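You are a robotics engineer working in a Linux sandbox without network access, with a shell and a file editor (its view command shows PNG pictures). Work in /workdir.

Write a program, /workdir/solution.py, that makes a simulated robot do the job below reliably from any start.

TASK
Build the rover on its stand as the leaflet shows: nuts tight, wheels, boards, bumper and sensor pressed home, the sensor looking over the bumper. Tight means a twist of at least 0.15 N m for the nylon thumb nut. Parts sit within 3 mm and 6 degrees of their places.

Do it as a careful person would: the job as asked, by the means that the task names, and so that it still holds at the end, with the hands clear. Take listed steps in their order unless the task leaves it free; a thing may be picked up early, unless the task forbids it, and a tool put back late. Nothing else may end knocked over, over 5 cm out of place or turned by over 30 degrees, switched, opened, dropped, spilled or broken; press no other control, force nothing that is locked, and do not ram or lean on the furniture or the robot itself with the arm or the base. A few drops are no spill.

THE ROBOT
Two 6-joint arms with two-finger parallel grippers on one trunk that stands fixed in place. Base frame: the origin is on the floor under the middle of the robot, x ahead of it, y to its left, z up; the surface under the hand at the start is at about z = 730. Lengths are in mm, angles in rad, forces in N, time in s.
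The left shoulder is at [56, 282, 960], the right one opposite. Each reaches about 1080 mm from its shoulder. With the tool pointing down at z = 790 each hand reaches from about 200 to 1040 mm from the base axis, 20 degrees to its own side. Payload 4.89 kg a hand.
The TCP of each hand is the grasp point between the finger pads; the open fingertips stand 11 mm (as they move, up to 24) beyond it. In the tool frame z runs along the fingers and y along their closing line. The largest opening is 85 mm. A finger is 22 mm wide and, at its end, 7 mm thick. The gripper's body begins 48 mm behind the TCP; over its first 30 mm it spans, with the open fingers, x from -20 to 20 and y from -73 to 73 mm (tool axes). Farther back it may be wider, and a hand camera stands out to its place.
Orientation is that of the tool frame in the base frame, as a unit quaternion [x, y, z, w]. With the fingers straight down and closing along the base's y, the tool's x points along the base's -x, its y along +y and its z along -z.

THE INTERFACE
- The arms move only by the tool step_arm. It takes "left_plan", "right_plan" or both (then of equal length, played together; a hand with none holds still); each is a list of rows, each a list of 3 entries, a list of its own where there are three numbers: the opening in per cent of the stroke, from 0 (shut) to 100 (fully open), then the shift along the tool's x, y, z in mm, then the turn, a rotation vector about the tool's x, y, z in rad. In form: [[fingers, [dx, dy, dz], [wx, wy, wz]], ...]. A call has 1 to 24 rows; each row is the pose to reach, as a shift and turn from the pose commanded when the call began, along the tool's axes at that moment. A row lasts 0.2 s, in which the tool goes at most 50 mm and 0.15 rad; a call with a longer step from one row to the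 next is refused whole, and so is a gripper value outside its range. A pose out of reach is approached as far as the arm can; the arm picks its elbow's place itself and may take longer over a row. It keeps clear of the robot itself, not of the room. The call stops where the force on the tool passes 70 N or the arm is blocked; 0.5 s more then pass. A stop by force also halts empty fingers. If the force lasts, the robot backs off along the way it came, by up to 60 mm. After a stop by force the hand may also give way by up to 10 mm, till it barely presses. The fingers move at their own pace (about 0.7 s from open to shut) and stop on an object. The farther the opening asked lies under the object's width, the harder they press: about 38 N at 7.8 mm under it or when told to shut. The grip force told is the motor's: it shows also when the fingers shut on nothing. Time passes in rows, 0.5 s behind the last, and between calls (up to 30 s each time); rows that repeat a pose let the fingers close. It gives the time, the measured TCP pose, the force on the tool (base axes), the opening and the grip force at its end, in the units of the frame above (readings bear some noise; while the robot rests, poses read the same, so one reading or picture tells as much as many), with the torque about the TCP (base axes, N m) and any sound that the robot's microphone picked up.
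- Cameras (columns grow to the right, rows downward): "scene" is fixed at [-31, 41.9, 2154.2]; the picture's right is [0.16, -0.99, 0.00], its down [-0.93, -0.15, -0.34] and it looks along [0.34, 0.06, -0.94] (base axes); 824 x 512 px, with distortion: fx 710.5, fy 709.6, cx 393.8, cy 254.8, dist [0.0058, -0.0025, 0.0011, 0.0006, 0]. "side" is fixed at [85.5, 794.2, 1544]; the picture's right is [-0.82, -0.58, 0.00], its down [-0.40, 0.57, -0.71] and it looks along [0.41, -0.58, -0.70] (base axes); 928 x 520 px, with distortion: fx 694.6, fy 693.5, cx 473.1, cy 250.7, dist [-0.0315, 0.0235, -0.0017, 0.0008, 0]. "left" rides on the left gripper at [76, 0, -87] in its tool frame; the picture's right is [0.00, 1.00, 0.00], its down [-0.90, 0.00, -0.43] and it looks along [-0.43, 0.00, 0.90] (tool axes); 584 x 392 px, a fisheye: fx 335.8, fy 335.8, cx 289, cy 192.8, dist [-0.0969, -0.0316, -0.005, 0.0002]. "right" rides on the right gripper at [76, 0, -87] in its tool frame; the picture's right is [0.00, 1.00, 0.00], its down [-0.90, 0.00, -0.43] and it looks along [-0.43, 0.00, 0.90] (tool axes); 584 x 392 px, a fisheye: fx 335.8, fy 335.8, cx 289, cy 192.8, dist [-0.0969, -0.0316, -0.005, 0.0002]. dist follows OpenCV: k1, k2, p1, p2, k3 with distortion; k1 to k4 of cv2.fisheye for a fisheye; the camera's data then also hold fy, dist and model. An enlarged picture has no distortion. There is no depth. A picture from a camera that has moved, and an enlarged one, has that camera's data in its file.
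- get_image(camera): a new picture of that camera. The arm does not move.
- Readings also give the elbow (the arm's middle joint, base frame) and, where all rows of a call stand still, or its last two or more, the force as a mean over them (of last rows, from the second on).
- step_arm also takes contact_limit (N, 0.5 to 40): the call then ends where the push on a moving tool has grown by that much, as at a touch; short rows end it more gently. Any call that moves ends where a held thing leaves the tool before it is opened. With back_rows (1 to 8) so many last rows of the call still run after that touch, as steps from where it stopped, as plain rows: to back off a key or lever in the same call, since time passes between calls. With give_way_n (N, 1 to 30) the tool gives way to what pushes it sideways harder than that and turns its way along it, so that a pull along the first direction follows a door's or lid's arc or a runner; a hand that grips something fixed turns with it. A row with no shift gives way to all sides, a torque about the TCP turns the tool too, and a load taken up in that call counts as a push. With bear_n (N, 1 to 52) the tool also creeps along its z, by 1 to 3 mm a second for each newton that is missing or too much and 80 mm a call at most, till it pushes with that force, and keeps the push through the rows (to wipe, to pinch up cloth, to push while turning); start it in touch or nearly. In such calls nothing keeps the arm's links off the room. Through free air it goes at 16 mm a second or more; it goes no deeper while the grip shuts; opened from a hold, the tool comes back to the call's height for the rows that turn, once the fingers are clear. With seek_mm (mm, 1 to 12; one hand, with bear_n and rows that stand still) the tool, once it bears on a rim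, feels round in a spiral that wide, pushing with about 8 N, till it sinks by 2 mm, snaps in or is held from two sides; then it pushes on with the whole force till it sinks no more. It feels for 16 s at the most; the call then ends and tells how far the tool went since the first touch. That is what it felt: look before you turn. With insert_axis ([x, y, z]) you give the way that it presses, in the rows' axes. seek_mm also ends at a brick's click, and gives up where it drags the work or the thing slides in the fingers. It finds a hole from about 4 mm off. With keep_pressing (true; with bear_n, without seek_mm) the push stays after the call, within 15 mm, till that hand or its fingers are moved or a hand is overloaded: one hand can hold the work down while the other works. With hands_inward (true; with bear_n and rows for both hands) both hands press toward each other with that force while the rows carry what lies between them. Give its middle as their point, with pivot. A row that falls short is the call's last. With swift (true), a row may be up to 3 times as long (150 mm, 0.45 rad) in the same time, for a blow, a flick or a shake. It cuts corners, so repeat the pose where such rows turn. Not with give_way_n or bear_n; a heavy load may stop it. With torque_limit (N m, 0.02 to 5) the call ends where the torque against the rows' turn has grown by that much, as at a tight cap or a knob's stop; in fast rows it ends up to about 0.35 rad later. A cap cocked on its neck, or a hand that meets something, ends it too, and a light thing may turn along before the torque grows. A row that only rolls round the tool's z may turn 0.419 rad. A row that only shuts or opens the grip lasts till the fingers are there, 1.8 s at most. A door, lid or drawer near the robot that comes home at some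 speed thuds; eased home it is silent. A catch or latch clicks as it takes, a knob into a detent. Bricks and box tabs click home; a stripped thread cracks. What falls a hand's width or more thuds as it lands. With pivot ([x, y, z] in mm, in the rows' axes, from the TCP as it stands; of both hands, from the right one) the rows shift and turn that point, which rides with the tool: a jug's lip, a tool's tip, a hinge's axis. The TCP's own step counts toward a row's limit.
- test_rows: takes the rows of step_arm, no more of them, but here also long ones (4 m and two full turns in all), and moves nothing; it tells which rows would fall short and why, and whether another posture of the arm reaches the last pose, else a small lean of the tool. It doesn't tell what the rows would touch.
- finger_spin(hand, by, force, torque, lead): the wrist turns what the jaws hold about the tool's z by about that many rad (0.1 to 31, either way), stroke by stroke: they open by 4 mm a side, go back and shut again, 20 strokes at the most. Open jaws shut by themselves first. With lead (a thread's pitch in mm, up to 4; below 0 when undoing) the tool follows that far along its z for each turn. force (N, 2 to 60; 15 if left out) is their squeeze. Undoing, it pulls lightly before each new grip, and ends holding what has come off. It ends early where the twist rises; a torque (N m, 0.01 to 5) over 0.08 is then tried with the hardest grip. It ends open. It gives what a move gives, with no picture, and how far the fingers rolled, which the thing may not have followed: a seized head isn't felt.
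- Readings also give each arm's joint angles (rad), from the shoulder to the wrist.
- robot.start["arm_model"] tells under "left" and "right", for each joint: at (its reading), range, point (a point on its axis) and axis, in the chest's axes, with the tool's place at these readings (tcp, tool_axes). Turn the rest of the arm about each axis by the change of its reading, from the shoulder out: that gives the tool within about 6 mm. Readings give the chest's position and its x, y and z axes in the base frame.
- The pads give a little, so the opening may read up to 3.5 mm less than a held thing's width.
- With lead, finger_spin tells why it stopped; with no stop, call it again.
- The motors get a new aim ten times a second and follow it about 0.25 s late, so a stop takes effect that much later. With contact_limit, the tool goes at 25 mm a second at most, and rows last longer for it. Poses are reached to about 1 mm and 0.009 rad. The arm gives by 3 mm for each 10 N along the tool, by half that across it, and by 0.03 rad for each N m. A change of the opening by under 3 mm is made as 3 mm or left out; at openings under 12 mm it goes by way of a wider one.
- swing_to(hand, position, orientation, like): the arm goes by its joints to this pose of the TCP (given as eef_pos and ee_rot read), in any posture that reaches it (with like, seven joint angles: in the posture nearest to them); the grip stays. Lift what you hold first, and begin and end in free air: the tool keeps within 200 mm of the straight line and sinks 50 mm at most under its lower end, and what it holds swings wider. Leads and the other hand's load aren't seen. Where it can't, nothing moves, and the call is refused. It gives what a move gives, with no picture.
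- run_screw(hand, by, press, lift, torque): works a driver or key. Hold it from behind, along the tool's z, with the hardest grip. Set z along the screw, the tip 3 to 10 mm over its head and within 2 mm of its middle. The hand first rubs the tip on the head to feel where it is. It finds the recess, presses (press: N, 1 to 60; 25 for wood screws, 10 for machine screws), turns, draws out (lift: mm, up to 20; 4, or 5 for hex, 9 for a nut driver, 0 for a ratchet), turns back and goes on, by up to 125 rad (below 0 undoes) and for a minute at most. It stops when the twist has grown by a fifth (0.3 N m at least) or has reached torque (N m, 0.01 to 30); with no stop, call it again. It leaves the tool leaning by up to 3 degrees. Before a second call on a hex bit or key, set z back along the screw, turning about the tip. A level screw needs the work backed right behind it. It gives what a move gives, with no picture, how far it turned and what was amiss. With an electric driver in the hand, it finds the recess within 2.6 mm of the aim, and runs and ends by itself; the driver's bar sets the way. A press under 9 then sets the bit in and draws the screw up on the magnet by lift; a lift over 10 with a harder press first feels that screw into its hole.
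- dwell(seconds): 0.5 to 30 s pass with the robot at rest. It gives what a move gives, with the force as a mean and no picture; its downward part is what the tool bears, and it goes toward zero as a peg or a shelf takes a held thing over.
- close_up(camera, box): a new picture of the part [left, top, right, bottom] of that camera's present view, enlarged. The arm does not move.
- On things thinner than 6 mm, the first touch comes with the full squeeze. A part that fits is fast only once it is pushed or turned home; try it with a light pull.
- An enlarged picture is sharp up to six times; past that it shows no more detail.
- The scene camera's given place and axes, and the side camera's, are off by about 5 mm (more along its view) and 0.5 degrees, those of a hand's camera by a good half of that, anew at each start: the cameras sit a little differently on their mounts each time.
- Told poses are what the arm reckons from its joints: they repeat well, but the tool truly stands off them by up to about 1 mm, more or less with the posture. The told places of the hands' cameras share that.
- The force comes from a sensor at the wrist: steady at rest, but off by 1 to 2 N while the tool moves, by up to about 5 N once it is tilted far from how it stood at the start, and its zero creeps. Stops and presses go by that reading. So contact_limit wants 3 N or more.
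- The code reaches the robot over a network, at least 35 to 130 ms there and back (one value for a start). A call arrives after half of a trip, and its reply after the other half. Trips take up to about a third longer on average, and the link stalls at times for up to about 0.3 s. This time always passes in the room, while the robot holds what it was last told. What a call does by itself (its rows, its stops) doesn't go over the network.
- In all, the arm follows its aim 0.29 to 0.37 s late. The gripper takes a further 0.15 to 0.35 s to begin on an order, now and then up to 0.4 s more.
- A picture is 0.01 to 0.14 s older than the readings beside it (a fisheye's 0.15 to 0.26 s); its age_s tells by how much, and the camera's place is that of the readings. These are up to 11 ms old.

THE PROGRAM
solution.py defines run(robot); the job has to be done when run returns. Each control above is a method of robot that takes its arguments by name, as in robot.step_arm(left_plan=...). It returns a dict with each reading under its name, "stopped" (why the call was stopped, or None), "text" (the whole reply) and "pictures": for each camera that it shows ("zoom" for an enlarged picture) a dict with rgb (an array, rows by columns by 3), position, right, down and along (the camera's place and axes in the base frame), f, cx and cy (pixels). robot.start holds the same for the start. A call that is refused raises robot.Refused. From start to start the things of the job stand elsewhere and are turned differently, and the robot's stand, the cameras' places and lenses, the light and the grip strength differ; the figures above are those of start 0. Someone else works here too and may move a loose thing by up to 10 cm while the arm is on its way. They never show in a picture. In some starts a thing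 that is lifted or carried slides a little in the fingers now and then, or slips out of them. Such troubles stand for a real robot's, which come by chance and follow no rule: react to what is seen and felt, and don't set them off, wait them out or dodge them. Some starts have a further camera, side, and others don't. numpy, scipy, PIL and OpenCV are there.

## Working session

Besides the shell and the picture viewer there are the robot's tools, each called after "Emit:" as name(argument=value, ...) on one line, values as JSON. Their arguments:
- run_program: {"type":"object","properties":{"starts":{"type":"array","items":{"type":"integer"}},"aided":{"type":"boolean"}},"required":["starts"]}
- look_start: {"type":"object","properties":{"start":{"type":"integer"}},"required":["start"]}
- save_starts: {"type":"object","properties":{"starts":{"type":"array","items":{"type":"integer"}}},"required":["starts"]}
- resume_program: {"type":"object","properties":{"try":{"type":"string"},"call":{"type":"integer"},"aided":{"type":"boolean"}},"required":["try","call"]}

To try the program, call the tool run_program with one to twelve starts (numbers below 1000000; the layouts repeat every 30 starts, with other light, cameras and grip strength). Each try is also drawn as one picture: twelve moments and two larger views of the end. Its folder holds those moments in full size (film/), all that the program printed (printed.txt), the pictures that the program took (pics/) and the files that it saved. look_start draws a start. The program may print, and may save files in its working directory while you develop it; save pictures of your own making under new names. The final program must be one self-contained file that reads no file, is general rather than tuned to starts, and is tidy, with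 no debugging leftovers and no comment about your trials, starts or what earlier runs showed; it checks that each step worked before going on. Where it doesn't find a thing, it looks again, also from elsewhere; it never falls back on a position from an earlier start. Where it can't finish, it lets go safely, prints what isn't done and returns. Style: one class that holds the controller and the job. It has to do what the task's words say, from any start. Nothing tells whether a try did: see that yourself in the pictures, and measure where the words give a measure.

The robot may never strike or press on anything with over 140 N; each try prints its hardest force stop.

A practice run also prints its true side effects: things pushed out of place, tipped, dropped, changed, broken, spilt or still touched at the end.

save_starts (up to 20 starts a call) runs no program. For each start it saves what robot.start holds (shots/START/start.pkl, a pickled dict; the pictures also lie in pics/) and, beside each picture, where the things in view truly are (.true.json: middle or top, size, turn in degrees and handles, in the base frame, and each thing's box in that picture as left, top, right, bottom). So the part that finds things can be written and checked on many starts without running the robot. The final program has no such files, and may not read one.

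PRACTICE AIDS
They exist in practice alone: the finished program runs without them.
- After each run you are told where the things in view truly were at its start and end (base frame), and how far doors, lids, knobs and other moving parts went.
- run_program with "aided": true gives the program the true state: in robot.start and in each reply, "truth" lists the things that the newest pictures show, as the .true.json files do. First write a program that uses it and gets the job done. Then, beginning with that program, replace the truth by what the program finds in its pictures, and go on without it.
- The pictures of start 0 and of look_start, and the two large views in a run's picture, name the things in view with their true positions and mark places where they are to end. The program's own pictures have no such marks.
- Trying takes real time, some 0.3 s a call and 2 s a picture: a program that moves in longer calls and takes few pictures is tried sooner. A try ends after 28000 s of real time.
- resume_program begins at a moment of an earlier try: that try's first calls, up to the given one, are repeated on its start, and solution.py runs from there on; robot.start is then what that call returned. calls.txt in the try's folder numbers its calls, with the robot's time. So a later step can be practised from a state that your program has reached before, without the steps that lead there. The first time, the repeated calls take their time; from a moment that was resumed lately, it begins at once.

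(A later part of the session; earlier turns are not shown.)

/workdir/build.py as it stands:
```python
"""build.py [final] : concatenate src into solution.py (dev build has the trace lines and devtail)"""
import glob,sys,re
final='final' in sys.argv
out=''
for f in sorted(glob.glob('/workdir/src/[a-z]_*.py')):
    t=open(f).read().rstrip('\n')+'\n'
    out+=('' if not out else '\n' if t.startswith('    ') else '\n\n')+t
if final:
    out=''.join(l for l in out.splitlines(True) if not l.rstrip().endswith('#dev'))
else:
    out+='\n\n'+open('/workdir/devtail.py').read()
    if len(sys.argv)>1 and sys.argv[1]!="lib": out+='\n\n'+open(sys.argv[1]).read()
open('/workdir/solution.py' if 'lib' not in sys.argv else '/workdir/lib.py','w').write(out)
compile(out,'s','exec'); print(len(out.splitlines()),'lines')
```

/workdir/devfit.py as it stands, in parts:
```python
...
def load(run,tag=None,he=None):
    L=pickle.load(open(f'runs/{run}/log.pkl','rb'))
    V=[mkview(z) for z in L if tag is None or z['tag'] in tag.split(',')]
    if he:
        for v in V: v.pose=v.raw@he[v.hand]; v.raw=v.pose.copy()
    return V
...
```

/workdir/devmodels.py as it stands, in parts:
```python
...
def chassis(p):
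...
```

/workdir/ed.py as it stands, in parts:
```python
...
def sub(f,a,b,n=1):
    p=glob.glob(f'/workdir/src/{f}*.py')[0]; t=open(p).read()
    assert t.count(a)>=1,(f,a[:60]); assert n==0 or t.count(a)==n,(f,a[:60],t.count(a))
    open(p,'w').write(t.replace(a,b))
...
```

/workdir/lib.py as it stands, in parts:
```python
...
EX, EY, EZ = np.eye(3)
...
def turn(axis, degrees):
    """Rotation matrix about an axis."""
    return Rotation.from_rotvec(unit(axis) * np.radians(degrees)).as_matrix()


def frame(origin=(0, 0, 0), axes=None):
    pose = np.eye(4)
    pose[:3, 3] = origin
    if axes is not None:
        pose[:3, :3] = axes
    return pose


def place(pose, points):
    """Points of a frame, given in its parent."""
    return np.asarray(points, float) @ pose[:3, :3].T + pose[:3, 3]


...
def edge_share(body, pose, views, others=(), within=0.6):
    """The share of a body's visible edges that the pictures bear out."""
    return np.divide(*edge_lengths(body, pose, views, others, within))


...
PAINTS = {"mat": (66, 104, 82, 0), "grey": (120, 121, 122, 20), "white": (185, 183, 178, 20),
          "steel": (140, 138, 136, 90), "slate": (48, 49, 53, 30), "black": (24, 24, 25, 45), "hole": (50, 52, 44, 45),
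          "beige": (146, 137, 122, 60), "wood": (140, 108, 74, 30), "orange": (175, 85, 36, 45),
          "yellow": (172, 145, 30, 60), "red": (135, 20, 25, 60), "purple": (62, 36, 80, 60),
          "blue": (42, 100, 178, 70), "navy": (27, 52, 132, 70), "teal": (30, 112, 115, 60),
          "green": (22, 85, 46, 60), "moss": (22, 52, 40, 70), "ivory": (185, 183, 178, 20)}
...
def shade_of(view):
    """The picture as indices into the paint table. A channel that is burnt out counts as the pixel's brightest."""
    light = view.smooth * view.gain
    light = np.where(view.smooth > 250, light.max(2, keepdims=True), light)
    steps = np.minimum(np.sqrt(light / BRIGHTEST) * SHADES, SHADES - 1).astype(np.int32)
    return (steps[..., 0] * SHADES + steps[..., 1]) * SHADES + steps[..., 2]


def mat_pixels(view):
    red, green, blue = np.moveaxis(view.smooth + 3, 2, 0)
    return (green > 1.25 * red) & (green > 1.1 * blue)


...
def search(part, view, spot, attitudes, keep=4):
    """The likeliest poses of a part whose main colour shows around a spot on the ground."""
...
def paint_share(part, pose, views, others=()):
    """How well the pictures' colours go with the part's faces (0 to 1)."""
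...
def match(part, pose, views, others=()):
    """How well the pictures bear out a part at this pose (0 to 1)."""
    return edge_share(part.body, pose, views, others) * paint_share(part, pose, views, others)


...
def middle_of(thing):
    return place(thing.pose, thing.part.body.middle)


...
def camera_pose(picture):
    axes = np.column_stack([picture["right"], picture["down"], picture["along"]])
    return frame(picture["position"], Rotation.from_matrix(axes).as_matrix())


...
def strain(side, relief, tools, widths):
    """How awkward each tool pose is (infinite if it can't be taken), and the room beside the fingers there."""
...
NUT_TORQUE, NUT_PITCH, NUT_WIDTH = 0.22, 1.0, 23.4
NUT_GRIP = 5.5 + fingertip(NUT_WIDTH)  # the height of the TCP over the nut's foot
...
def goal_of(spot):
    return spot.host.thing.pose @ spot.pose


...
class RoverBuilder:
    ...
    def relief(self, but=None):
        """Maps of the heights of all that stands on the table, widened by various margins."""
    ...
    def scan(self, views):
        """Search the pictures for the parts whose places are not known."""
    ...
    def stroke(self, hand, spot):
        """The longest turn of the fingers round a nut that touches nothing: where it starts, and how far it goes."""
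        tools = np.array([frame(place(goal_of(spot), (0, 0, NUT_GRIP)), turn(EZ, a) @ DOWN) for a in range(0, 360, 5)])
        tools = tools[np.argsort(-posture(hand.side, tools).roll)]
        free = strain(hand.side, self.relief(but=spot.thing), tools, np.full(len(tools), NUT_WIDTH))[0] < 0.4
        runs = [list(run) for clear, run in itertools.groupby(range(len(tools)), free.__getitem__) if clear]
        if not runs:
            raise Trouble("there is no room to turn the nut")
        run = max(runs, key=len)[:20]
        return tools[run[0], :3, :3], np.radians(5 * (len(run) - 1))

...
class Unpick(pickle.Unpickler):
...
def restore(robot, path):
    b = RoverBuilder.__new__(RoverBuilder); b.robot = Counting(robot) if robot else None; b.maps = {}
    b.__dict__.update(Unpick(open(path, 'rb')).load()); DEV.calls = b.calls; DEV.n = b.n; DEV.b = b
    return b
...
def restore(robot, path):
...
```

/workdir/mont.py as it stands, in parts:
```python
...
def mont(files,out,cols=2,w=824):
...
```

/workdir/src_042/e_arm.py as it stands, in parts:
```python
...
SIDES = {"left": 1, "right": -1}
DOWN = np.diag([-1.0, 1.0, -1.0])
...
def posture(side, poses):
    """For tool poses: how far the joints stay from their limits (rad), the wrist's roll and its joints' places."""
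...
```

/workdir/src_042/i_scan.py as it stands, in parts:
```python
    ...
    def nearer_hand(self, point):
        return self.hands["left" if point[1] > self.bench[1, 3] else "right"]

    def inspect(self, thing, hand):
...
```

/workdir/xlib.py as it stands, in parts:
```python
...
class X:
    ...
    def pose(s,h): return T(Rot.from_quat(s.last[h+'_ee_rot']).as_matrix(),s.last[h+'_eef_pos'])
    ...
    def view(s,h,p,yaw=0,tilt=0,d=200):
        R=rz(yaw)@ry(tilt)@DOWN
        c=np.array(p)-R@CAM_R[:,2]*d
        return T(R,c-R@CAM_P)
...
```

```bash
cd /workdir && ls runs/042_start86/pics | grep png | sed -n 18,40p | tr '\n' ' '; cat runs/042_start86/pics/084_zoom.json; cat mont.py; python3 - <<'E'
import cv2
from mont import mont
ims=[cv2.imread(f'/workdir/runs/042_start86/pics/{n}_zoom.png') for n in ('042','060','085','088','089','093')]
ims=[i for i in ims if i is not None]
mont(ims,'/workdir/v/a.png',3,500)
E
sed -n 1,129p src/b_parts.py | grep -n -i -B1 -A6 'WHEEL =' ; sed -n 1,20p runs/042_start86/calls.txt | cut -c1-150
```

```text
056_zoom.png 060_zoom.png 063_zoom.png 067_zoom.png 070_zoom.png 074_zoom.png 084_zoom.png 085_zoom.png 088_zoom.png 089_zoom.png 092_zoom.png 093_zoom.png 097_zoom.png 098_zoom.png 1001_zoom.png 1002_zoom.png 1005_zoom.png 1006_zoom.png 1009_zoom.png 1010_zoom.png 1013_zoom.png 1014_zoom.png 1018_zoom.png {"position": [469.2, -91.5, 1171.9], "right": [-0.0025, 1.0, -0.0006], "down": [0.9071, 0.0026, 0.4209], "along": [0.4209, 0.0005, -0.9071], "f": 649.3, "cx": 294.5, "cy": 612.0, "age_s": 0.178}import sys,cv2,numpy as np
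def mont(files,out,cols=2,w=824):
    ims=[]
    for f in files:
        im=cv2.imread(f) if isinstance(f,str) else f
        s=w/im.shape[1]
        im=cv2.resize(im,None,fx=s,fy=s,interpolation=cv2.INTER_AREA if s<1 else cv2.INTER_CUBIC)
        if isinstance(f,str): cv2.putText(im,f.split('/')[-1][:-4],(4,14),0,.45,(0,255,255),1)
        ims.append(im)
    h=max(i.shape[0] for i in ims)
    ims=[cv2.copyMakeBorder(i[:,:w],0,h-i.shape[0],0,max(0,w-i.shape[1]),0) for i in ims]
    while len(ims)%cols: ims.append(np.zeros_like(ims[0]))
    cv2.imwrite(out,np.vstack([np.hstack(ims[i:i+cols]) for i in range(0,len(ims),cols)]))
if __name__=='__main__':
    mont(sys.argv[4:],sys.argv[1],int(sys.argv[2]),int(sys.argv[3]))
102-             "+z +y -y", count=4)
103:WHEEL = kind("wheel",
104-             [disc("yellow", (0, 0), 21, (16.6, 16.7)), disc("yellow", (0, 0), 20.6, (-0.1, 0.3)),
105-              disc("black", (0, 0), 27.8, (2.3, 16.6)), disc("black", (0, 0), 26.1, (0, 2.3)),
106-              disc("hole", (0, 0), 3.1, (-0.2, 0.3))] + ring("black", 21.1, 26.2, (16.6, 19.7)),
107-             [(1, span(3), span(27.4), (2.3, 17.1))], "+z -z +x", count=4, alike=24)
108-NUT = kind("nut",
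109-           [disc("white", (0, 0), 11.7, (4, 14)), disc("ivory", (0, 0), 6.5, (0, 4)),
1 2.0 s step_arm
2 3.8 s step_arm
3 6.3 s step_arm
4 8.5 s step_arm
5 9.6 s dwell
6 9.7 s close_up
7 12.0 s step_arm
8 13.1 s dwell
9 13.2 s close_up
10 16.0 s step_arm
11 17.1 s dwell
12 17.4 s close_up
13 21.0 s step_arm
14 22.1 s dwell
15 22.2 s close_up
16 26.2 s step_arm
17 27.3 s dwell
18 27.4 s close_up
19 30.6 s step_arm
20 31.7 s dwell
```

View /workdir/v/a.png

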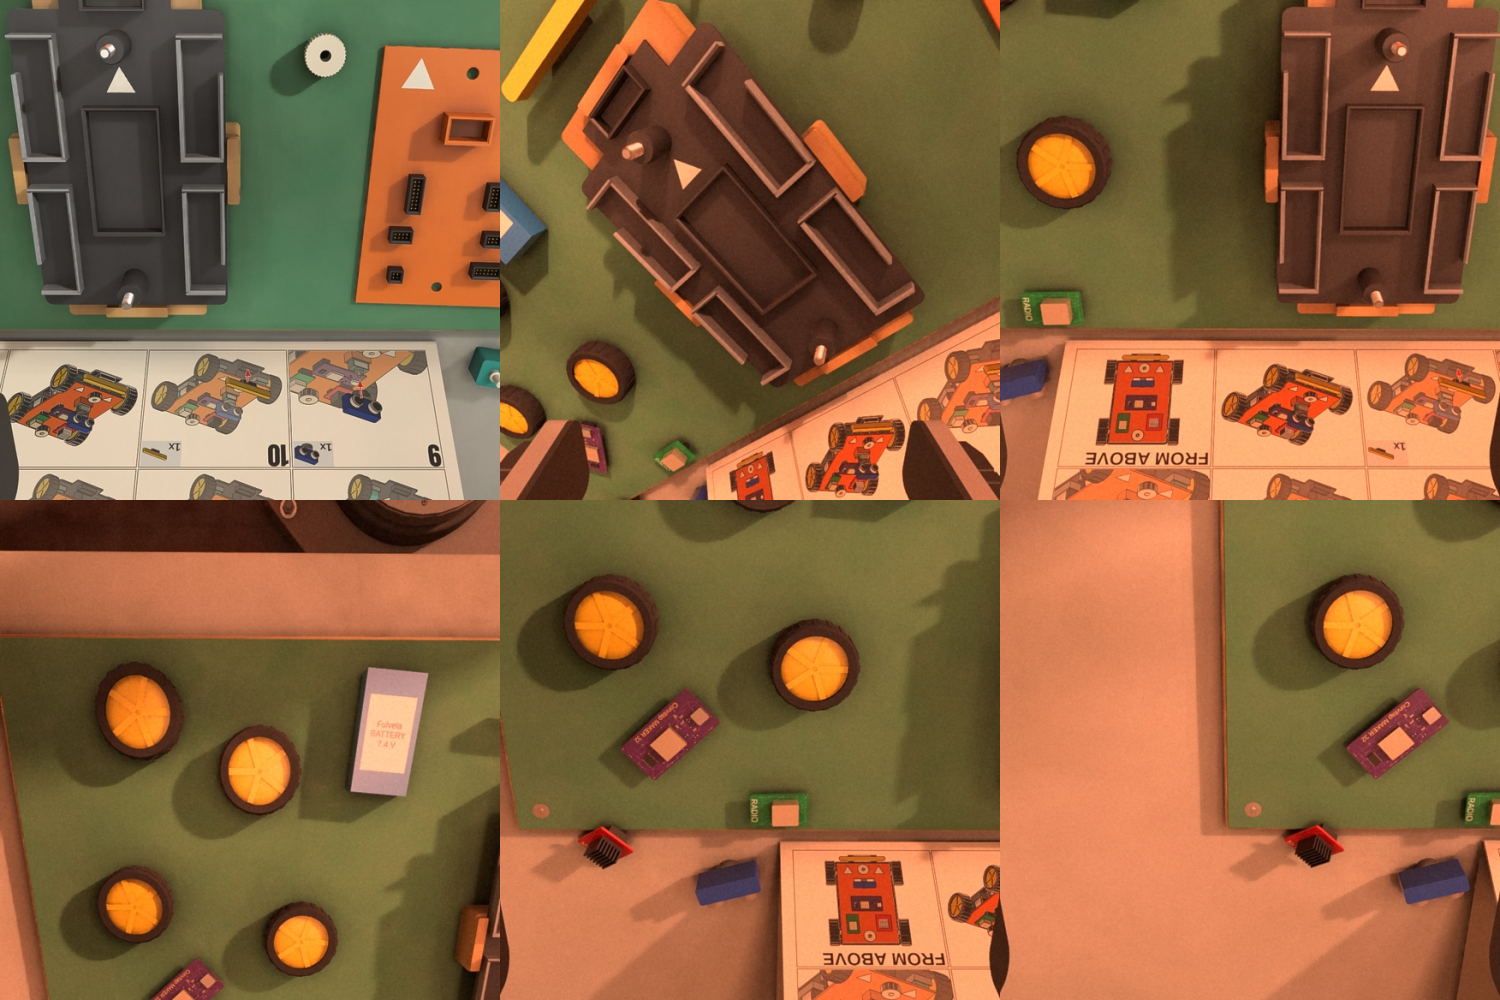

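```bash
cd /workdir && python3 build.py lib >/dev/null && cat > t52.py <<'E'
exec(open('lib.py').read())
import glob
for n in ('056','060','063','067','070','074'):
    rgb=cv2.imread(f'runs/042_start86/pics/{n}_zoom.png')[:,:,::-1]
    v=Record(smooth=cv2.GaussianBlur(rgb,(0,0),.8).astype(np.float32)); m=mat_pixels(v)
    print(n,m.mean().round(4),np.median(v.smooth[m],0) if m.any() else None)
print(np.median(cv2.imread('runs/042_start86/pics/089_zoom.png')[100:200,400:500,::-1].reshape(-1,3),0))
G=[]
for d in sorted(glob.glob('runs/0[23]*')):
    f=sorted(glob.glob(d+'/ck/*.pkl'))
    if f and int(f[0][-8:-4])<130:
        try: s=Unpick(open(f[0],'rb')).load()
        except Exception as e: continue
        for h in s['hands'].values(): G.append(h.gain)
G=np.unique(np.round(G,2),axis=0); print(len(G))
for x in (G[:,0]/G[:,1],G[:,2]/G[:,1],G[:,1]): print(np.percentile(x,[0,5,25,50,75,95,100]))
E
python3 t52.py; tail -75 runs/042_start88/calls.txt | awk '{printf "%s:%s ",$1,$4}'; ls runs/042_start88/pics | grep png | sort -n | tail -22 | tr '\n' ' '
```

```text
056 0.0 None
060 0.001 [ 70. 104.  41.]
063 0.0 [ 73.  104.5  42.5]
067 0.0012 [60. 91. 35.]
070 0.0031 [42. 62. 36.]
074 0.0 [28. 36. 32.]
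[121. 108.  57.]
107
[0.87 0.92 0.96 0.99 1.01 1.05 1.08]
[0.94 0.98 1.01 1.04 1.07 1.12 1.14]
[0.65 0.72 0.82 0.87 0.94 1.02 1.16]
710:close_up 711:step_arm 712:dwell 713:close_up 714:step_arm 715:step_arm 716:step_arm 717:step_arm 718:step_arm 719:step_arm 720:dwell 721:close_up 722:step_arm 723:dwell 724:close_up 725:step_arm 726:dwell 727:close_up 728:step_arm 729:step_arm 730:step_arm 731:step_arm 732:step_arm 733:step_arm 734:dwell 735:step_arm 736:dwell 737:dwell 738:step_arm 739:dwell 740:dwell 741:dwell 742:dwell 743:dwell 744:dwell 745:dwell 746:dwell 747:dwell 748:dwell 749:dwell 750:dwell 751:dwell 752:dwell 753:dwell 754:dwell 755:dwell 756:dwell 757:dwell 758:dwell 759:dwell 760:dwell 761:dwell 762:dwell 763:dwell 764:dwell 765:dwell 766:dwell 767:dwell 768:dwell 769:dwell 770:dwell 771:dwell 772:dwell 773:dwell 774:dwell 775:dwell 776:dwell 777:dwell 778:dwell 779:dwell 780:dwell 781:dwell 782:dwell 783:dwell 784:step_arm 612_zoom.png 620_zoom.png 623_zoom.png 627_zoom.png 630_zoom.png 639_zoom.png 642_zoom.png 652_zoom.png 666_zoom.png 679_zoom.png 692_zoom.png 706_zoom.png 719_zoom.png 733_zoom.png 752_zoom.png 756_zoom.png 759_zoom.png 762_zoom.png 766_zoom.png 774_zoom.png 777_zoom.png 780_zoom.png 
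```

View /workdir/runs/042_start88/film.png

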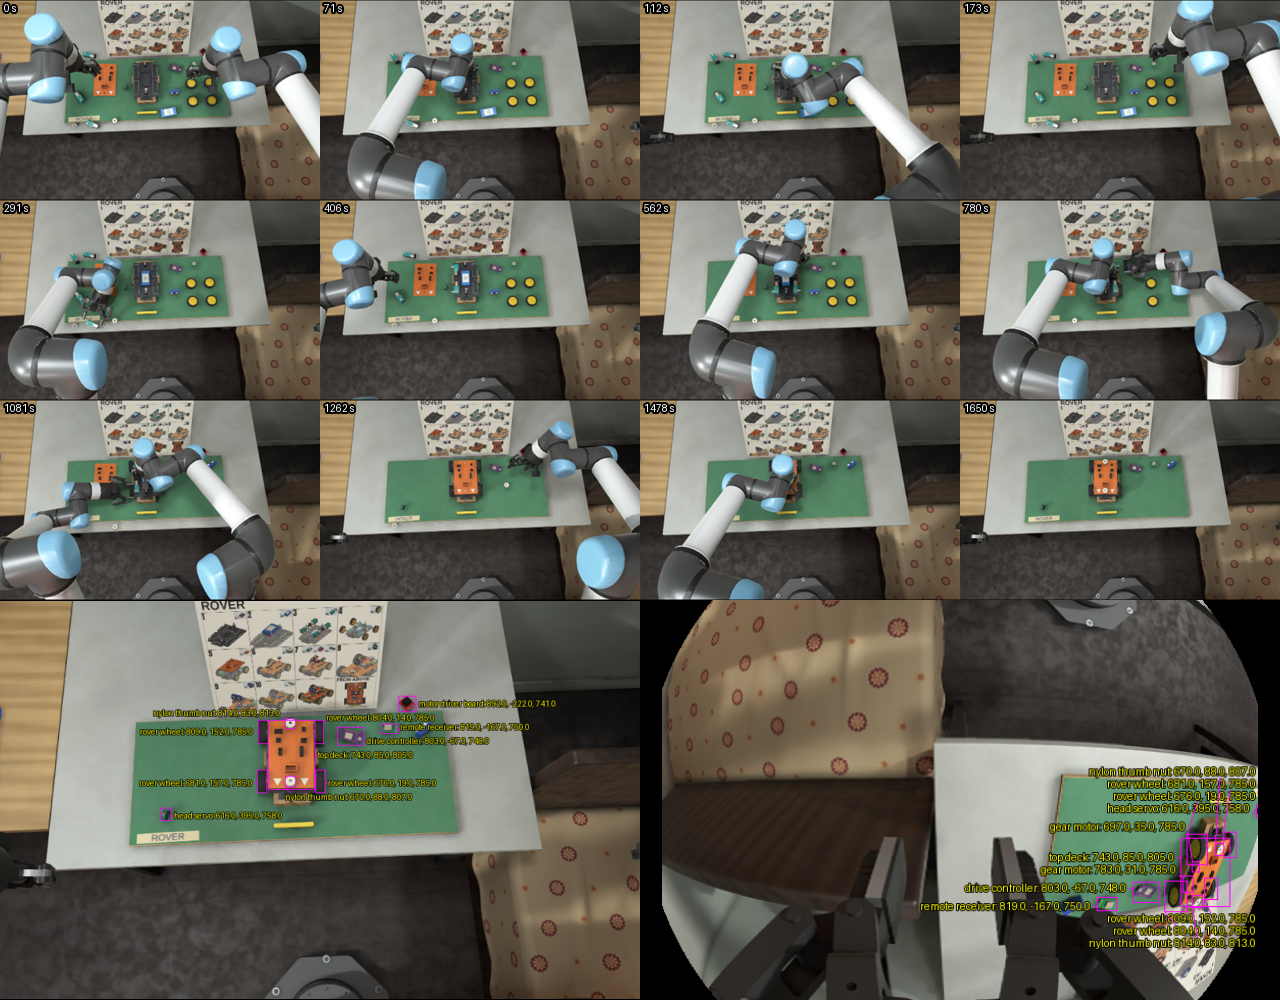

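```bash
cd /workdir && cat src/e_arm.py | sed -n 40,105p; grep -n -A32 '^def strain' src/f_grasp.py; python3 - <<'E'
from mont import mont
mont([f'/workdir/runs/042_start88/pics/{n}_zoom.png' for n in ('733','752','756','759','762','766','774','780')],'/workdir/v/a.png',4,370)
E
```

```text
    roll = math.atan2(end[:3, 0] @ swung[:, 1], end[:3, 0] @ swung[:, 0])
    first, last = posture(side, np.array([start, end])).roll
    roll += 2 * np.pi * round((first - last - roll) / (2 * np.pi))
    shares = np.asarray(shares, float)[:, None]
    poses = np.tile(np.eye(4), (len(shares), 1, 1))
    poses[:, :3, :3] = (Rotation.from_rotvec(shares * swing).as_matrix() @ start[:3, :3]
                        @ Rotation.from_rotvec(shares * roll * EZ).as_matrix())
    poses[:, :3, 3] = start[:3, 3] + shares * (end[:3, 3] - start[:3, 3])
    return poses, np.hypot(np.linalg.norm(swing), roll)


def fingertip(opening):
    """How far the fingertips stand beyond the TCP."""
    return math.sqrt(57.5 ** 2 - (37 - (STROKE - opening) / 2) ** 2) - 33


def finger_prisms(opening, gap=0.0, more=0.0):
    """The two fingers' ends in the tool frame: the room they sweep in opening by `gap` a side, grown by `more`."""
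    tip, inner, outer = fingertip(opening) + more, opening / 2 - more, opening / 2 + gap + more
    prisms = []
    for s in (1, -1):
        back = np.array([(inner + 2, tip - 7), (outer + 11, tip - 7), (outer + 13.5, tip - 12),
                         (outer + 13.5, tip - 40), (inner + 2, tip - 40)])
        prisms += [block("black", span(11 + more), (s * inner, s * (outer + 6.7)), (tip - 39, tip), 5, 1),
                   prism("black", back * (s, 1), span(7 + more), 0)]
    return prisms


def palm_prisms(opening):
    """The rest of the hand in the tool frame: links, body and camera."""
    tip, half = fingertip(opening), opening / 2
    prisms = [block("black", span(33), span(42), (-102, -58), 20), disc("black", (0, 0), 40, (-200, -100)),
              block("black", (-56, -35), span(18), (-122, -83)), block("black", (64, 100), span(20), (-118, -82)),
              block("black", (35, 70), span(10), (-135, -105))]
    for s in (1, -1):
        knuckle = np.add((half, tip), [(0, -38), (14, -38), (32, -48), (32, -57), (0, -52)])
        inner = [(half - 1, tip - 40), (half + 13, tip - 40), (22, -94), (4, -90)]
        outer = [(half + 18, tip - 50), (half + 32, tip - 50), (0.28 * half + 58, -105), (0.28 * half + 40, -105)]
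        prisms += [prism("black", np.array(outline) * (s, 1), span(wide), 0)
                   for outline, wide in ((knuckle, 14), (inner, 20), (outer, 14))]
    return prisms


@functools.cache
def gripper(opening):
    """The hand as a solid that hides things from its camera."""
    return solid(finger_prisms(opening, more=0.8) + palm_prisms(opening), 100)


@functools.cache
def gripper_points(opening):
    """Points on the fingers, closely spaced, and on the rest of the hand."""
    fingers, palm = surface(finger_prisms(opening, LEAST_GAP), 3), surface(palm_prisms(opening + 2 * LEAST_GAP), 11)
    return fingers.astype(np.float32), palm.astype(np.float32)


def lens_pixel(lens, direction):
    """Where a direction in a fisheye camera's own axes shows in its picture."""
    off = math.atan2(math.hypot(*direction[:2]), direction[2])
    radius = off * np.polyval(np.r_[lens["dist"][::-1], 1], off ** 2)
    return np.array([lens["cx"], lens["cy"]]) + lens["f"] * radius * direction[:2] / (math.hypot(*direction[:2]) + 1e-9)


def camera_pose(picture):
    axes = np.column_stack([picture["right"], picture["down"], picture["along"]])
    return frame(picture["position"], Rotation.from_matrix(axes).as_matrix())
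122:def strain(side, relief, tools, widths):
123-    """How awkward each tool pose is (infinite if it can't be taken), and the room beside the fingers there."""
124-    reach = posture(side, tools)
125-    costs = np.where((reach.margin > 0) & (tools[:, 2, 2] < -np.cos(np.radians(STEEPEST))),
126-                     2.5 * np.maximum(0, 0.4 - reach.margin), np.inf)
127-    costs[headroom(relief[60], reach.places) < 65] = np.inf
128-    rooms = np.zeros(len(tools))
129-    for width in np.unique(widths):
130-        fingers, palm = gripper_points(round(width))
131-        left = np.flatnonzero(np.isfinite(costs) & (widths == width))
132-        left = left[cloud_headroom(relief[1], tools[left], fingers[fingers[:, 2] > fingertip(width) - 1]) > 1]
133-        for room, above in ((1, 1.0), (2, 1.5), (4, 2.0)):
134-            left = left[cloud_headroom(relief[max(4, 2 * room)], tools[left], palm) > 6]
135-            left = left[cloud_headroom(relief[room], tools[left], fingers) > above]
136-            rooms[left] = room
137-    return costs + np.array([np.inf, 1.0, 0.35, 0, 0])[rooms.astype(int)], rooms
138-
139-
140-def clear_of(tool, width, other, other_width, margin=1.5):
141-    """Whether a hand can draw back from a grasp, its fingers opened, while the other hand has its own."""
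142-    fingers, palm = gripper_points(round(width))
143-    points = place(inverse(other) @ tool, np.vstack([fingers[::2], palm]))
144-    back = tool[:3, 2] @ other[:3, :3]
145-    return all(plane_gaps(gripper(round(other_width)), points - by * back).min() > margin for by in (0, 10, 25, 50, 90))
146-
147-
148-def can_share(first, second):
149-    """Whether two hands can hold a thing at once, each by a grasp and at a width, and either can let go."""
150-    return angle(first[0][:3, 2], second[0][:3, 2]) > 65 and clear_of(*first, *second) and clear_of(*second, *first)
151-
152-
153-def meeting(holds):
154-    """The handiest pose in mid-air for a thing that each hand has by its grasp; None if there is none."""
```

View /workdir/v/a.png

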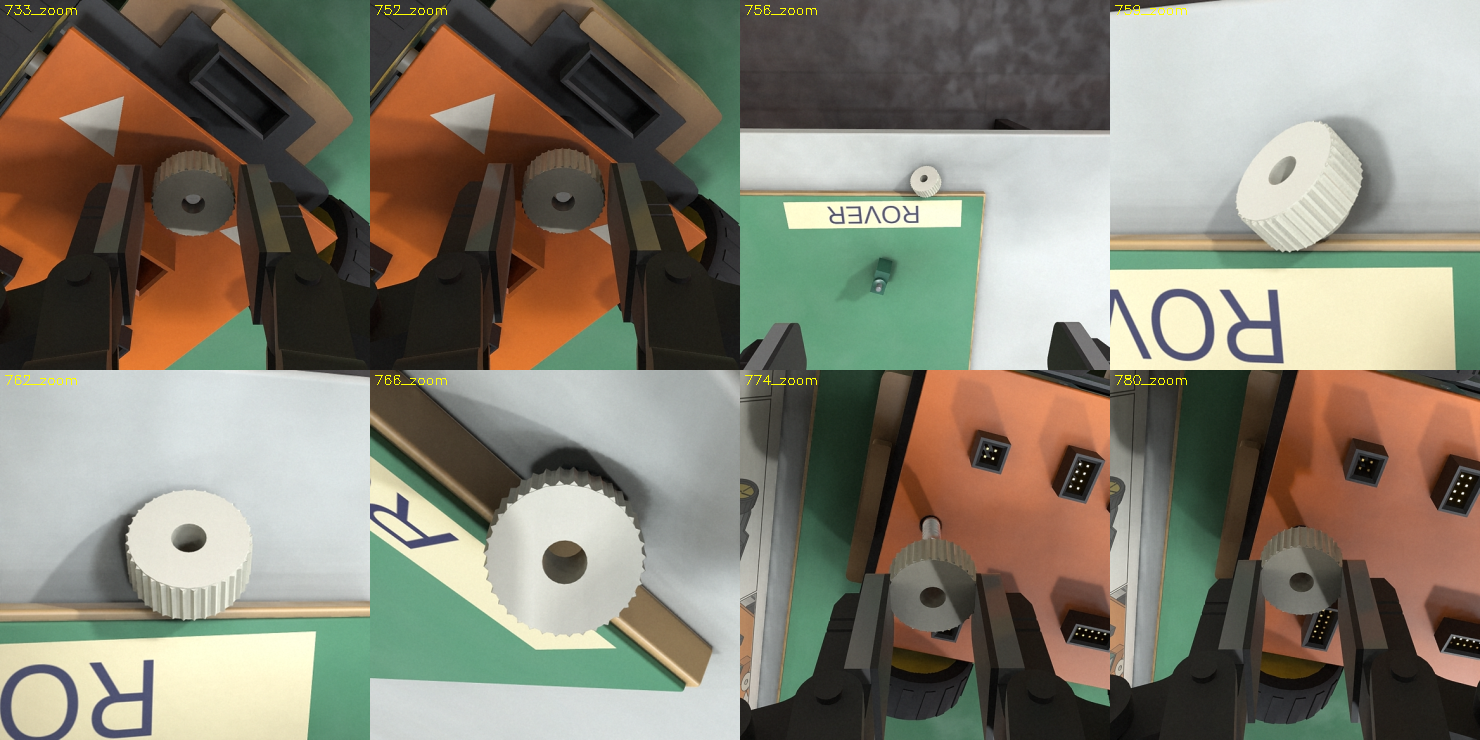

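```bash
cd /workdir && ls -d runs/*start58 runs/*start28; sed -n 1,38p src/e_arm.py; cat > t53.py <<'E'
exec(open('lib.py').read())
import glob
for d in glob.glob('runs/03*start58')+glob.glob('runs/03*start28'):
  for f in sorted(glob.glob(d+'/ck/*')):
    b=restore(None,f)
    if b.steps[3][0].thing and all(s.thing for s in b.steps[4]): break
  print(f,b.bench[:3,3],b.chassis.pose[:3,3])
  for spot in b.steps[4]:
    for side in SIDES:
        tools = np.array([frame(place(goal_of(spot), (0, 0, NUT_GRIP)), turn(EZ, a) @ DOWN) for a in range(0, 360, 5)])
        tools = tools[np.argsort(-posture(side, tools).roll)]
        c,r=strain(side, b.relief(but=spot.thing), tools, np.full(len(tools), NUT_WIDTH))
        print(goal_of(spot)[:3,3],side,''.join(str(int(x)) for x in r),(c<0.4).sum(),'margin',posture(side,tools).margin.max().round(2), c.min())
E
python3 t53.py
```

```text
runs/025_start28
runs/032_start58
# ---------------------------------------------------------------- arm, gripper and hand camera

SIDES = {"left": 1, "right": -1}
DOWN = np.diag([-1.0, 1.0, -1.0])
SHOULDER = np.array([60.0, 420.0, 960.0])
UPPER_ARM, FOREARM, WRIST_ASIDE, WRIST_LINK, HAND_LENGTH = 425.0, 392.2, 134.0, 100.0, 242.0
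JOINT_LIMITS = np.array([(-2.9, 1.08), (-1.6, 1.9), (0.3, 2.62), (-1.1, 4.45), (0.35, 2.5), (-2.98, 2.98)])
STROKE, LEAST_GAP = 85.2, 2.0


def posture(side, poses):
    """For tool poses: how far the joints stay from their limits (rad), the wrist's roll and its joints' places."""
    mirror = np.array([1, SIDES[side], 1])
    x, z = poses[:, :3, 0] * mirror, poses[:, :3, 2] * mirror
    wrist = poses[:, :3, 3] * mirror - HAND_LENGTH * z - SHOULDER
    out = np.hypot(wrist[:, 0], wrist[:, 1])
    heading = np.arctan2(wrist[:, 1], wrist[:, 0]) + np.arcsin(WRIST_ASIDE / np.maximum(out, 200))
    ahead = np.c_[np.cos(heading), np.sin(heading), 0 * out]
    aside = np.cross(EZ, ahead)
    pitch = np.arctan2(-z[:, 2], -np.sum(z * ahead, 1))
    link = np.sin(pitch)[:, None] * ahead - np.cos(pitch)[:, None] * EZ
    knuckle = wrist - WRIST_LINK * link
    far, high = np.sum(knuckle * ahead, 1), knuckle[:, 2]
    bend = np.clip((far ** 2 + high ** 2 - UPPER_ARM ** 2 - FOREARM ** 2) / (2 * UPPER_ARM * FOREARM), -1, 1)
    elbow = np.arccos(bend)
    lean = np.arctan2(far, high) - np.arctan2(FOREARM * np.sin(elbow), UPPER_ARM + FOREARM * bend)
    roll = np.arctan2(np.sum(np.cross(link, x) * z, 1), -np.sum(link * x, 1))
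    angles = np.c_[-heading, lean, elbow, lean + elbow + pitch - np.pi / 2, np.arccos(-np.sum(z * aside, 1)), roll]
    off_forearm = np.maximum(angles[:, 3] - 0.5, 1.7 - angles[:, 4])
    margin = np.c_[angles - JOINT_LIMITS[:, 0], JOINT_LIMITS[:, 1] - angles, off_forearm, (out - 270) / 200,
                   (wrist[:, 0] - 150) / 200].min(1)
    places = np.stack([wrist, knuckle, knuckle + WRIST_ASIDE * aside], 1) + SHOULDER
    return Record(margin=margin, roll=roll * SIDES[side], places=places * mirror)


def route(side, start, end, shares):
    """Poses along a straight move, the wrist rolling the way that stays inside its range."""
    swing = Rotation.from_matrix(aligning(start[:3, 2], end[:3, 2])).as_rotvec()
runs/032_start58/ck/0584.pkl [738.15  84.41 773.67] [741.86  85.26 773.02]
[670.    87.77 799.6 ] left 002211000000000000000000012244444444442211000000000000000000012244444400 19 margin 0.78 0.0
[670.    87.77 799.6 ] right 004444444444221100000000000000000001224444444444221100000000000000000000 23 margin 0.56 0.0
[813.91  82.59 799.04] left 004444444444444444442101222222221012444444444444444444442101222222221010 52 margin 0.67 0.0
[813.91  82.59 799.04] right 002210124444444444444444444421012222222210124444444444444444444421012220 0 margin 0.06 0.8430674715140791
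```

```bash
cd /workdir && python3 - <<'E'
from ed import *
sub('i','''        return self.hands["left" if point[1] > self.bench[1, 3] else "right"]
''','''        """The hand on a point's side of the rover; for a point in line with the rover, on its side of the robot."""
        return self.hands["left" if point[1] > np.clip(0, *(self.bench[1, 3] + (-40, 40))) else "right"]
''')
sub('k','''        free = strain(hand.side, self.relief(but=spot.thing), tools, np.full(len(tools), NUT_WIDTH))[0] < 0.4
''','''        costs = strain(hand.side, self.relief(but=spot.thing), tools, np.full(len(tools), NUT_WIDTH))[0]
        free = costs < costs.min() + 0.4
''')
sub('d','''    red, green, blue = np.moveaxis(view.smooth + 3, 2, 0)
    return (green > 1.25 * red) & (green > 1.1 * blue)
''','''    """The pixels that are as green as the greenest large area of the picture, whatever the camera's colour cast."""
    logs = np.log(view.smooth + 3)
    tints = logs[..., ::2] - logs[..., 1:2]
    samples = tints[::6, ::6][view.smooth[::6, ::6].mean(2) > 25]
    alike = cKDTree(samples).query_ball_point(samples[::10], 0.08, return_length=True)
    common = samples[::10][alike >= min(alike.max(), 0.05 * len(samples))]
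    greenest = common[np.argmin(common @ (2, 1))]
    mat = np.median(samples[np.linalg.norm(samples - greenest, axis=1) < 0.2], 0)
    return np.all(tints < mat + (0.21, 0.13), 2)
''')
E
sed -i 's/(self.bench\[1, 3\] + (-40, 40))/(self.bench[1, 3] + np.array([-40, 40]))/' src/i_scan.py; python3 build.py lib; cat > t54.py <<'E'
exec(open('lib.py').read())
import glob,re
def old(v):
    red, green, blue = np.moveaxis(v.smooth + 3, 2, 0); return (green > 1.25 * red) & (green > 1.1 * blue)
def V(rgb): return Record(smooth=cv2.GaussianBlur(rgb,(0,0),.8).astype(np.float32))
rng=np.random.default_rng(0); rows=[]; seen=set()
for d in sorted(glob.glob('runs/0[234]*'))[::-1]:
    s=d.split('start')[1]
    fs=sorted(glob.glob(d+'/pics/*_zoom.png'),key=lambda f:int(re.search(r'(\d+)_zoom',f)[1]))
    if s in seen or len(fs)<30 or int(re.search(r'(\d+)_zoom',fs[0])[1])>12: continue
    seen.add(s)
    for k in (0,1,3,6,14,17):
        rgb=cv2.imread(fs[k])[:,:,::-1]; v=V(rgb); a=old(v); b=mat_pixels(v)
        cast=np.exp(rng.uniform(-.55,.55,3)*[1,.3,1]); c=mat_pixels(V(np.clip(rgb*cast,0,255).astype(np.uint8)))
        g=np.median(v.smooth[b],0)/np.median(v.smooth[a],0) if a.any() else np.zeros(3)
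        rows.append(((a&b).sum()/(a|b).sum(),(b&c).sum()/(b|c).sum(),a.mean(),np.abs(g-1).max(),fs[k],k,cast))
print(len(seen),len(rows))
for j in range(4): print(np.percentile([r[j] for r in rows],[0,1,5,50,95,100]))
for r in sorted(rows,key=lambda r:r[0])[:8]+sorted(rows,key=lambda r:r[1])[:8]: print(np.array(r[:4]),*r[4:])
E
time python3 t54.py
```

```text
2580 lines
66 396
[0.   0.95 0.98 0.99 1.   1.  ]
[0.82 0.91 0.97 1.   1.   1.  ]
[0.   0.13 0.17 0.45 0.52 0.54]
[0.   0.   0.   0.   0.01 1.45]
[0.   1.   0.   0.57] runs/042_start86/pics/060_zoom.png 14 [0.72 1.16 0.86]
[0.   0.99 0.   1.45] runs/042_start86/pics/070_zoom.png 17 [0.65 1.04 1.6 ]
[0.89 1.   0.4  0.01] runs/032_start65/pics/069_zoom.png 17 [0.97 0.92 0.69]
[0.94 1.   0.43 0.01] runs/037_start71/pics/069_zoom.png 17 [1.07 0.85 1.26]
[0.95 1.   0.43 0.01] runs/032_start65/pics/059_zoom.png 14 [1.03 1.12 0.99]
[0.95 0.95 0.14 0.  ] runs/030_start42/pics/007_zoom.png 0 [1.57 1.09 1.  ]
[0.96 0.98 0.14 0.  ] runs/032_start65/pics/007_zoom.png 0 [1.24 1.03 1.29]
[0.96 1.   0.17 0.  ] runs/031_start55/pics/007_zoom.png 0 [0.66 0.98 1.15]
[0.98 0.82 0.45 0.01] runs/031_start48/pics/070_zoom.png 17 [1.46 0.89 1.31]
[0.99 0.84 0.46 0.  ] runs/031_start50/pics/061_zoom.png 14 [1.65 1.07 1.57]
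[0.99 0.89 0.44 0.  ] runs/030_start36/pics/018_zoom.png 3 [1.31 1.01 1.42]
[0.99 0.9  0.43 0.  ] runs/042_start85/pics/018_zoom.png 3 [1.64 0.99 1.33]
[0.99 0.91 0.46 0.01] runs/031_start53/pics/058_zoom.png 14 [1.68 0.87 1.36]
[0.99 0.91 0.16 0.  ] runs/030_start43/pics/007_zoom.png 0 [1.57 0.97 1.42]
[1.   0.92 0.44 0.  ] runs/042_start81/pics/061_zoom.png 14 [1.63 0.88 1.49]
[0.98 0.92 0.41 0.01] runs/037_start69/pics/070_zoom.png 17 [1.28 0.87 0.85]
real	0m36.871s
user	0m37.199s
sys	0m0.568s
```

```bash
cd /workdir && cat > t55.py <<'E'
exec(open('lib.py').read())
import glob,json
from mont import mont
def view(n,gain):
    p=f'runs/042_start86/pics/{n}_zoom'; j=json.load(open(p+'.json')); rgb=cv2.imread(p+'.png')[:,:,::-1].copy()
    v=Record(rgb=rgb,f=j['f'],centre=np.array([j['cx'],j['cy']]),pose=camera_pose(j),smooth=cv2.GaussianBlur(rgb,(0,0),.8).astype(np.float32),own=[],gain=gain)
    v.shades=shade_of(v); return v
vs=[view(n,np.ones(3,np.float32)) for n in ('056','060','063','067','070','074')]
gain=(PAINTS['mat'][:3]/np.median(np.vstack([v.smooth[mat_pixels(v)][::9] for v in vs]),0)).astype(np.float32); print(gain)
b=restore(None,sorted(glob.glob('runs/032_start58/ck/*'))[0]); b.bench=frame((591,-15,773.3),turn(EZ,178)); b.chassis.pose=b.bench; b.things=[b.chassis]; b.tumbled=set()
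vs=[view(n,gain) for n in ('084','085','088','089','092','093')]
b.scan(vs)
for t in b.things[1:]: 
    v=max(vs,key=lambda v:match(t.part,t.pose,[v]))
    print(t.part.name,middle_of(t).round(),round(t.match,2),'edge',round(edge_share(t.part.body,t.pose,[v]),2),'paint',round(paint_share(t.part,t.pose,[v]),2))
mont([np.clip(v.rgb*gain,0,255).astype(np.uint8)[:,:,::-1].copy() for v in vs[1:4]]+[cv2.imread('runs/042_start86/pics/000_right.png')],'v/a.png',4,370)
print(vs[3].smooth[140,140],vs[3].smooth[190,360], vs[2].smooth[270,460])
E
python3 t55.py
```

```text
[0.59 1.06 1.61]
[78 170] found battery 0.85 [ 450.54 -159.15  750.7 ] up [ 0. -0.  1.]
[78 170] found wheel 0.83 [ 472.87 -243.17  750.75] up [ 0. -0.  1.]
[78 170] found wheel 0.74 [ 438.23 -322.09  750.75] up [ 0. -0.  1.]
[78 170] found wheel 0.71 [ 564.9  -335.42  750.75] up [0. 0. 1.]
[78 170] found wheel 0.67 [ 591.64 -210.26  750.75] up [ 0. -0.  1.]
[78 170] found bumper 0.81 [437.93 -27.93 753.21] up [ 0.07 -0.03  1.  ]
[78 170] found controller 0.77 [ 639.52 -303.    747.35] up [0. 0. 1.]
[78 170] found motor driver 0.59 [ 728.53 -355.58  745.58] up [0.47 0.1  0.88]
[78 170] found sensor 0.74 [ 758.62 -264.99  744.8 ] up [0. 0. 1.]
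[78 170] found receiver 0.72 [ 694.97 -230.32  749.8 ] up [-0. -0.  1.]
[78 170] found nut 0.46 [524.25 -69.15 752.47] up [ 0.13  0.99 -0.  ]
battery [ 451. -159.  751.] 0.85 edge 0.93 paint 0.81
wheel [ 473. -243.  751.] 0.83 edge 0.94 paint 0.78
wheel [ 438. -322.  751.] 0.74 edge 0.83 paint 0.79
wheel [ 565. -335.  751.] 0.71 edge 0.83 paint 0.76
wheel [ 592. -210.  751.] 0.67 edge 0.8 paint 0.75
bumper [438. -28. 753.] 0.81 edge 0.99 paint 0.82
controller [ 640. -303.  747.] 0.77 edge 0.86 paint 0.79
motor driver [ 729. -356.  746.] 0.59 edge 0.82 paint 0.71
sensor [ 759. -265.  745.] 0.74 edge 0.8 paint 0.82
receiver [ 695. -230.  750.] 0.72 edge 0.84 paint 0.75
nut [524. -69. 752.] 0.46 edge 0.42 paint 0.56
[254. 139.  22.] [255. 158.  37.] [253. 193. 145.]
```

View /workdir/v/a.png

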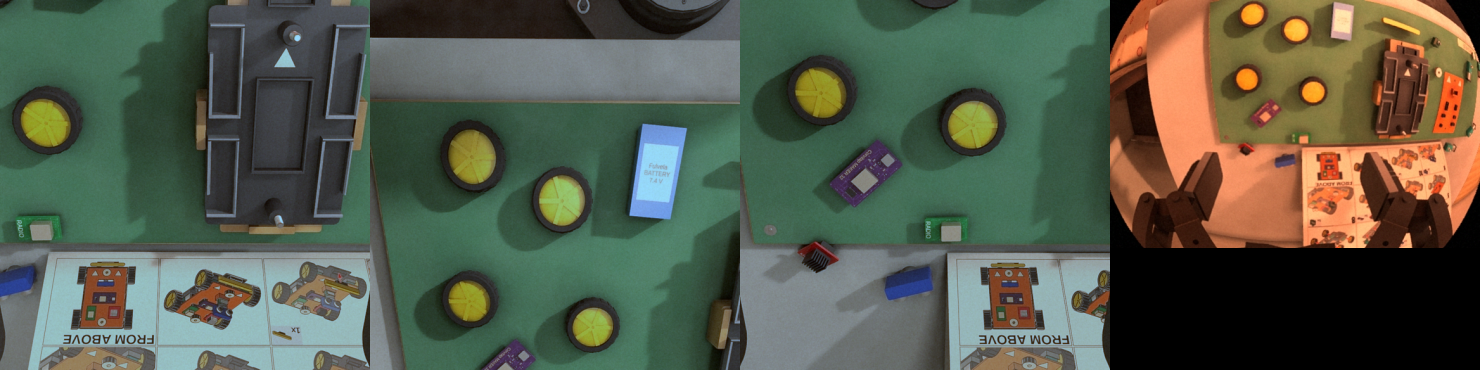

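```bash
cd /workdir && cat > t56.py <<'E'
exec(open('lib.py').read())
import glob
from mont import mont
rows=[];seen=set()
for f in sorted(glob.glob('runs/*/pics/000_*.png'))+sorted(glob.glob('shots/*/pics/*.png')):
    key=(f.split('/')[1].split('start')[-1],f.split('_')[-1])
    if key in seen: continue
    if f.startswith('runs') and not f.split('/')[1][:3] in ('029','030','031','032','037','042','025','026','027','028','024'): continue
    seen.add(key); rgb=cv2.imread(f)[:,:,::-1]; v=Record(smooth=cv2.GaussianBlur(rgb,(0,0),.8).astype(np.float32))
    px=v.smooth[v.smooth.mean(2)>12]; m=np.percentile(px,90,axis=0)
    rows.append((np.log(m[0]/m[1]),np.log(m[2]/m[1]),m[1],(v.smooth.max(2)>250).mean(),f))
print(len(rows))
for j in range(4): print(np.percentile([r[j] for r in rows],[0,1,5,50,95,99,100]))
out=[]
for j,s,n in ((0,1,2),(0,-1,3),(1,1,2),(1,-1,2),(2,1,2),(2,-1,2),(3,-1,3)):
    for r in sorted(rows,key=lambda r:s*r[j])[:n]:
        if r[4] not in out: out.append(r[4]); print(np.array(r[:4]),r[4])
mont(out[:12],'v/a.png',4,330)
E
python3 t56.py
```

```text
360
[-0.21 -0.14 -0.07  0.01  0.09  0.11  0.48]
[-0.4  -0.14 -0.12 -0.06  0.01  0.06  0.09]
[135.   140.77 157.95 184.   228.   242.   255.  ]
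[0.   0.   0.   0.   0.06 0.12 0.29]
[ -0.21   0.03 206.     0.05] runs/031_start54/pics/000_side.png
[ -0.19   0.04 210.     0.07] shots/23/pics/000_side.png
[  0.48  -0.4  157.     0.16] runs/042_start86/pics/000_right.png
[  0.14  -0.11 177.     0.  ] runs/042_start89/pics/000_left.png
[  0.14  -0.09 180.     0.  ] runs/037_start77/pics/000_left.png
[  0.02  -0.16 174.     0.  ] shots/13/pics/000_side.png
[ -0.11   0.09 215.     0.06] runs/030_start37/pics/000_side.png
[ -0.14   0.09 214.     0.07] shots/15/pics/000_scene.png
[  0.06  -0.08 135.     0.  ] runs/032_start61/pics/000_side.png
[  0.1   -0.11 136.     0.  ] runs/032_start62/pics/000_side.png
[  0.    -0.04 255.     0.29] runs/030_start36/pics/000_left.png
[  0.    -0.03 254.     0.22] runs/032_start64/pics/000_left.png
```

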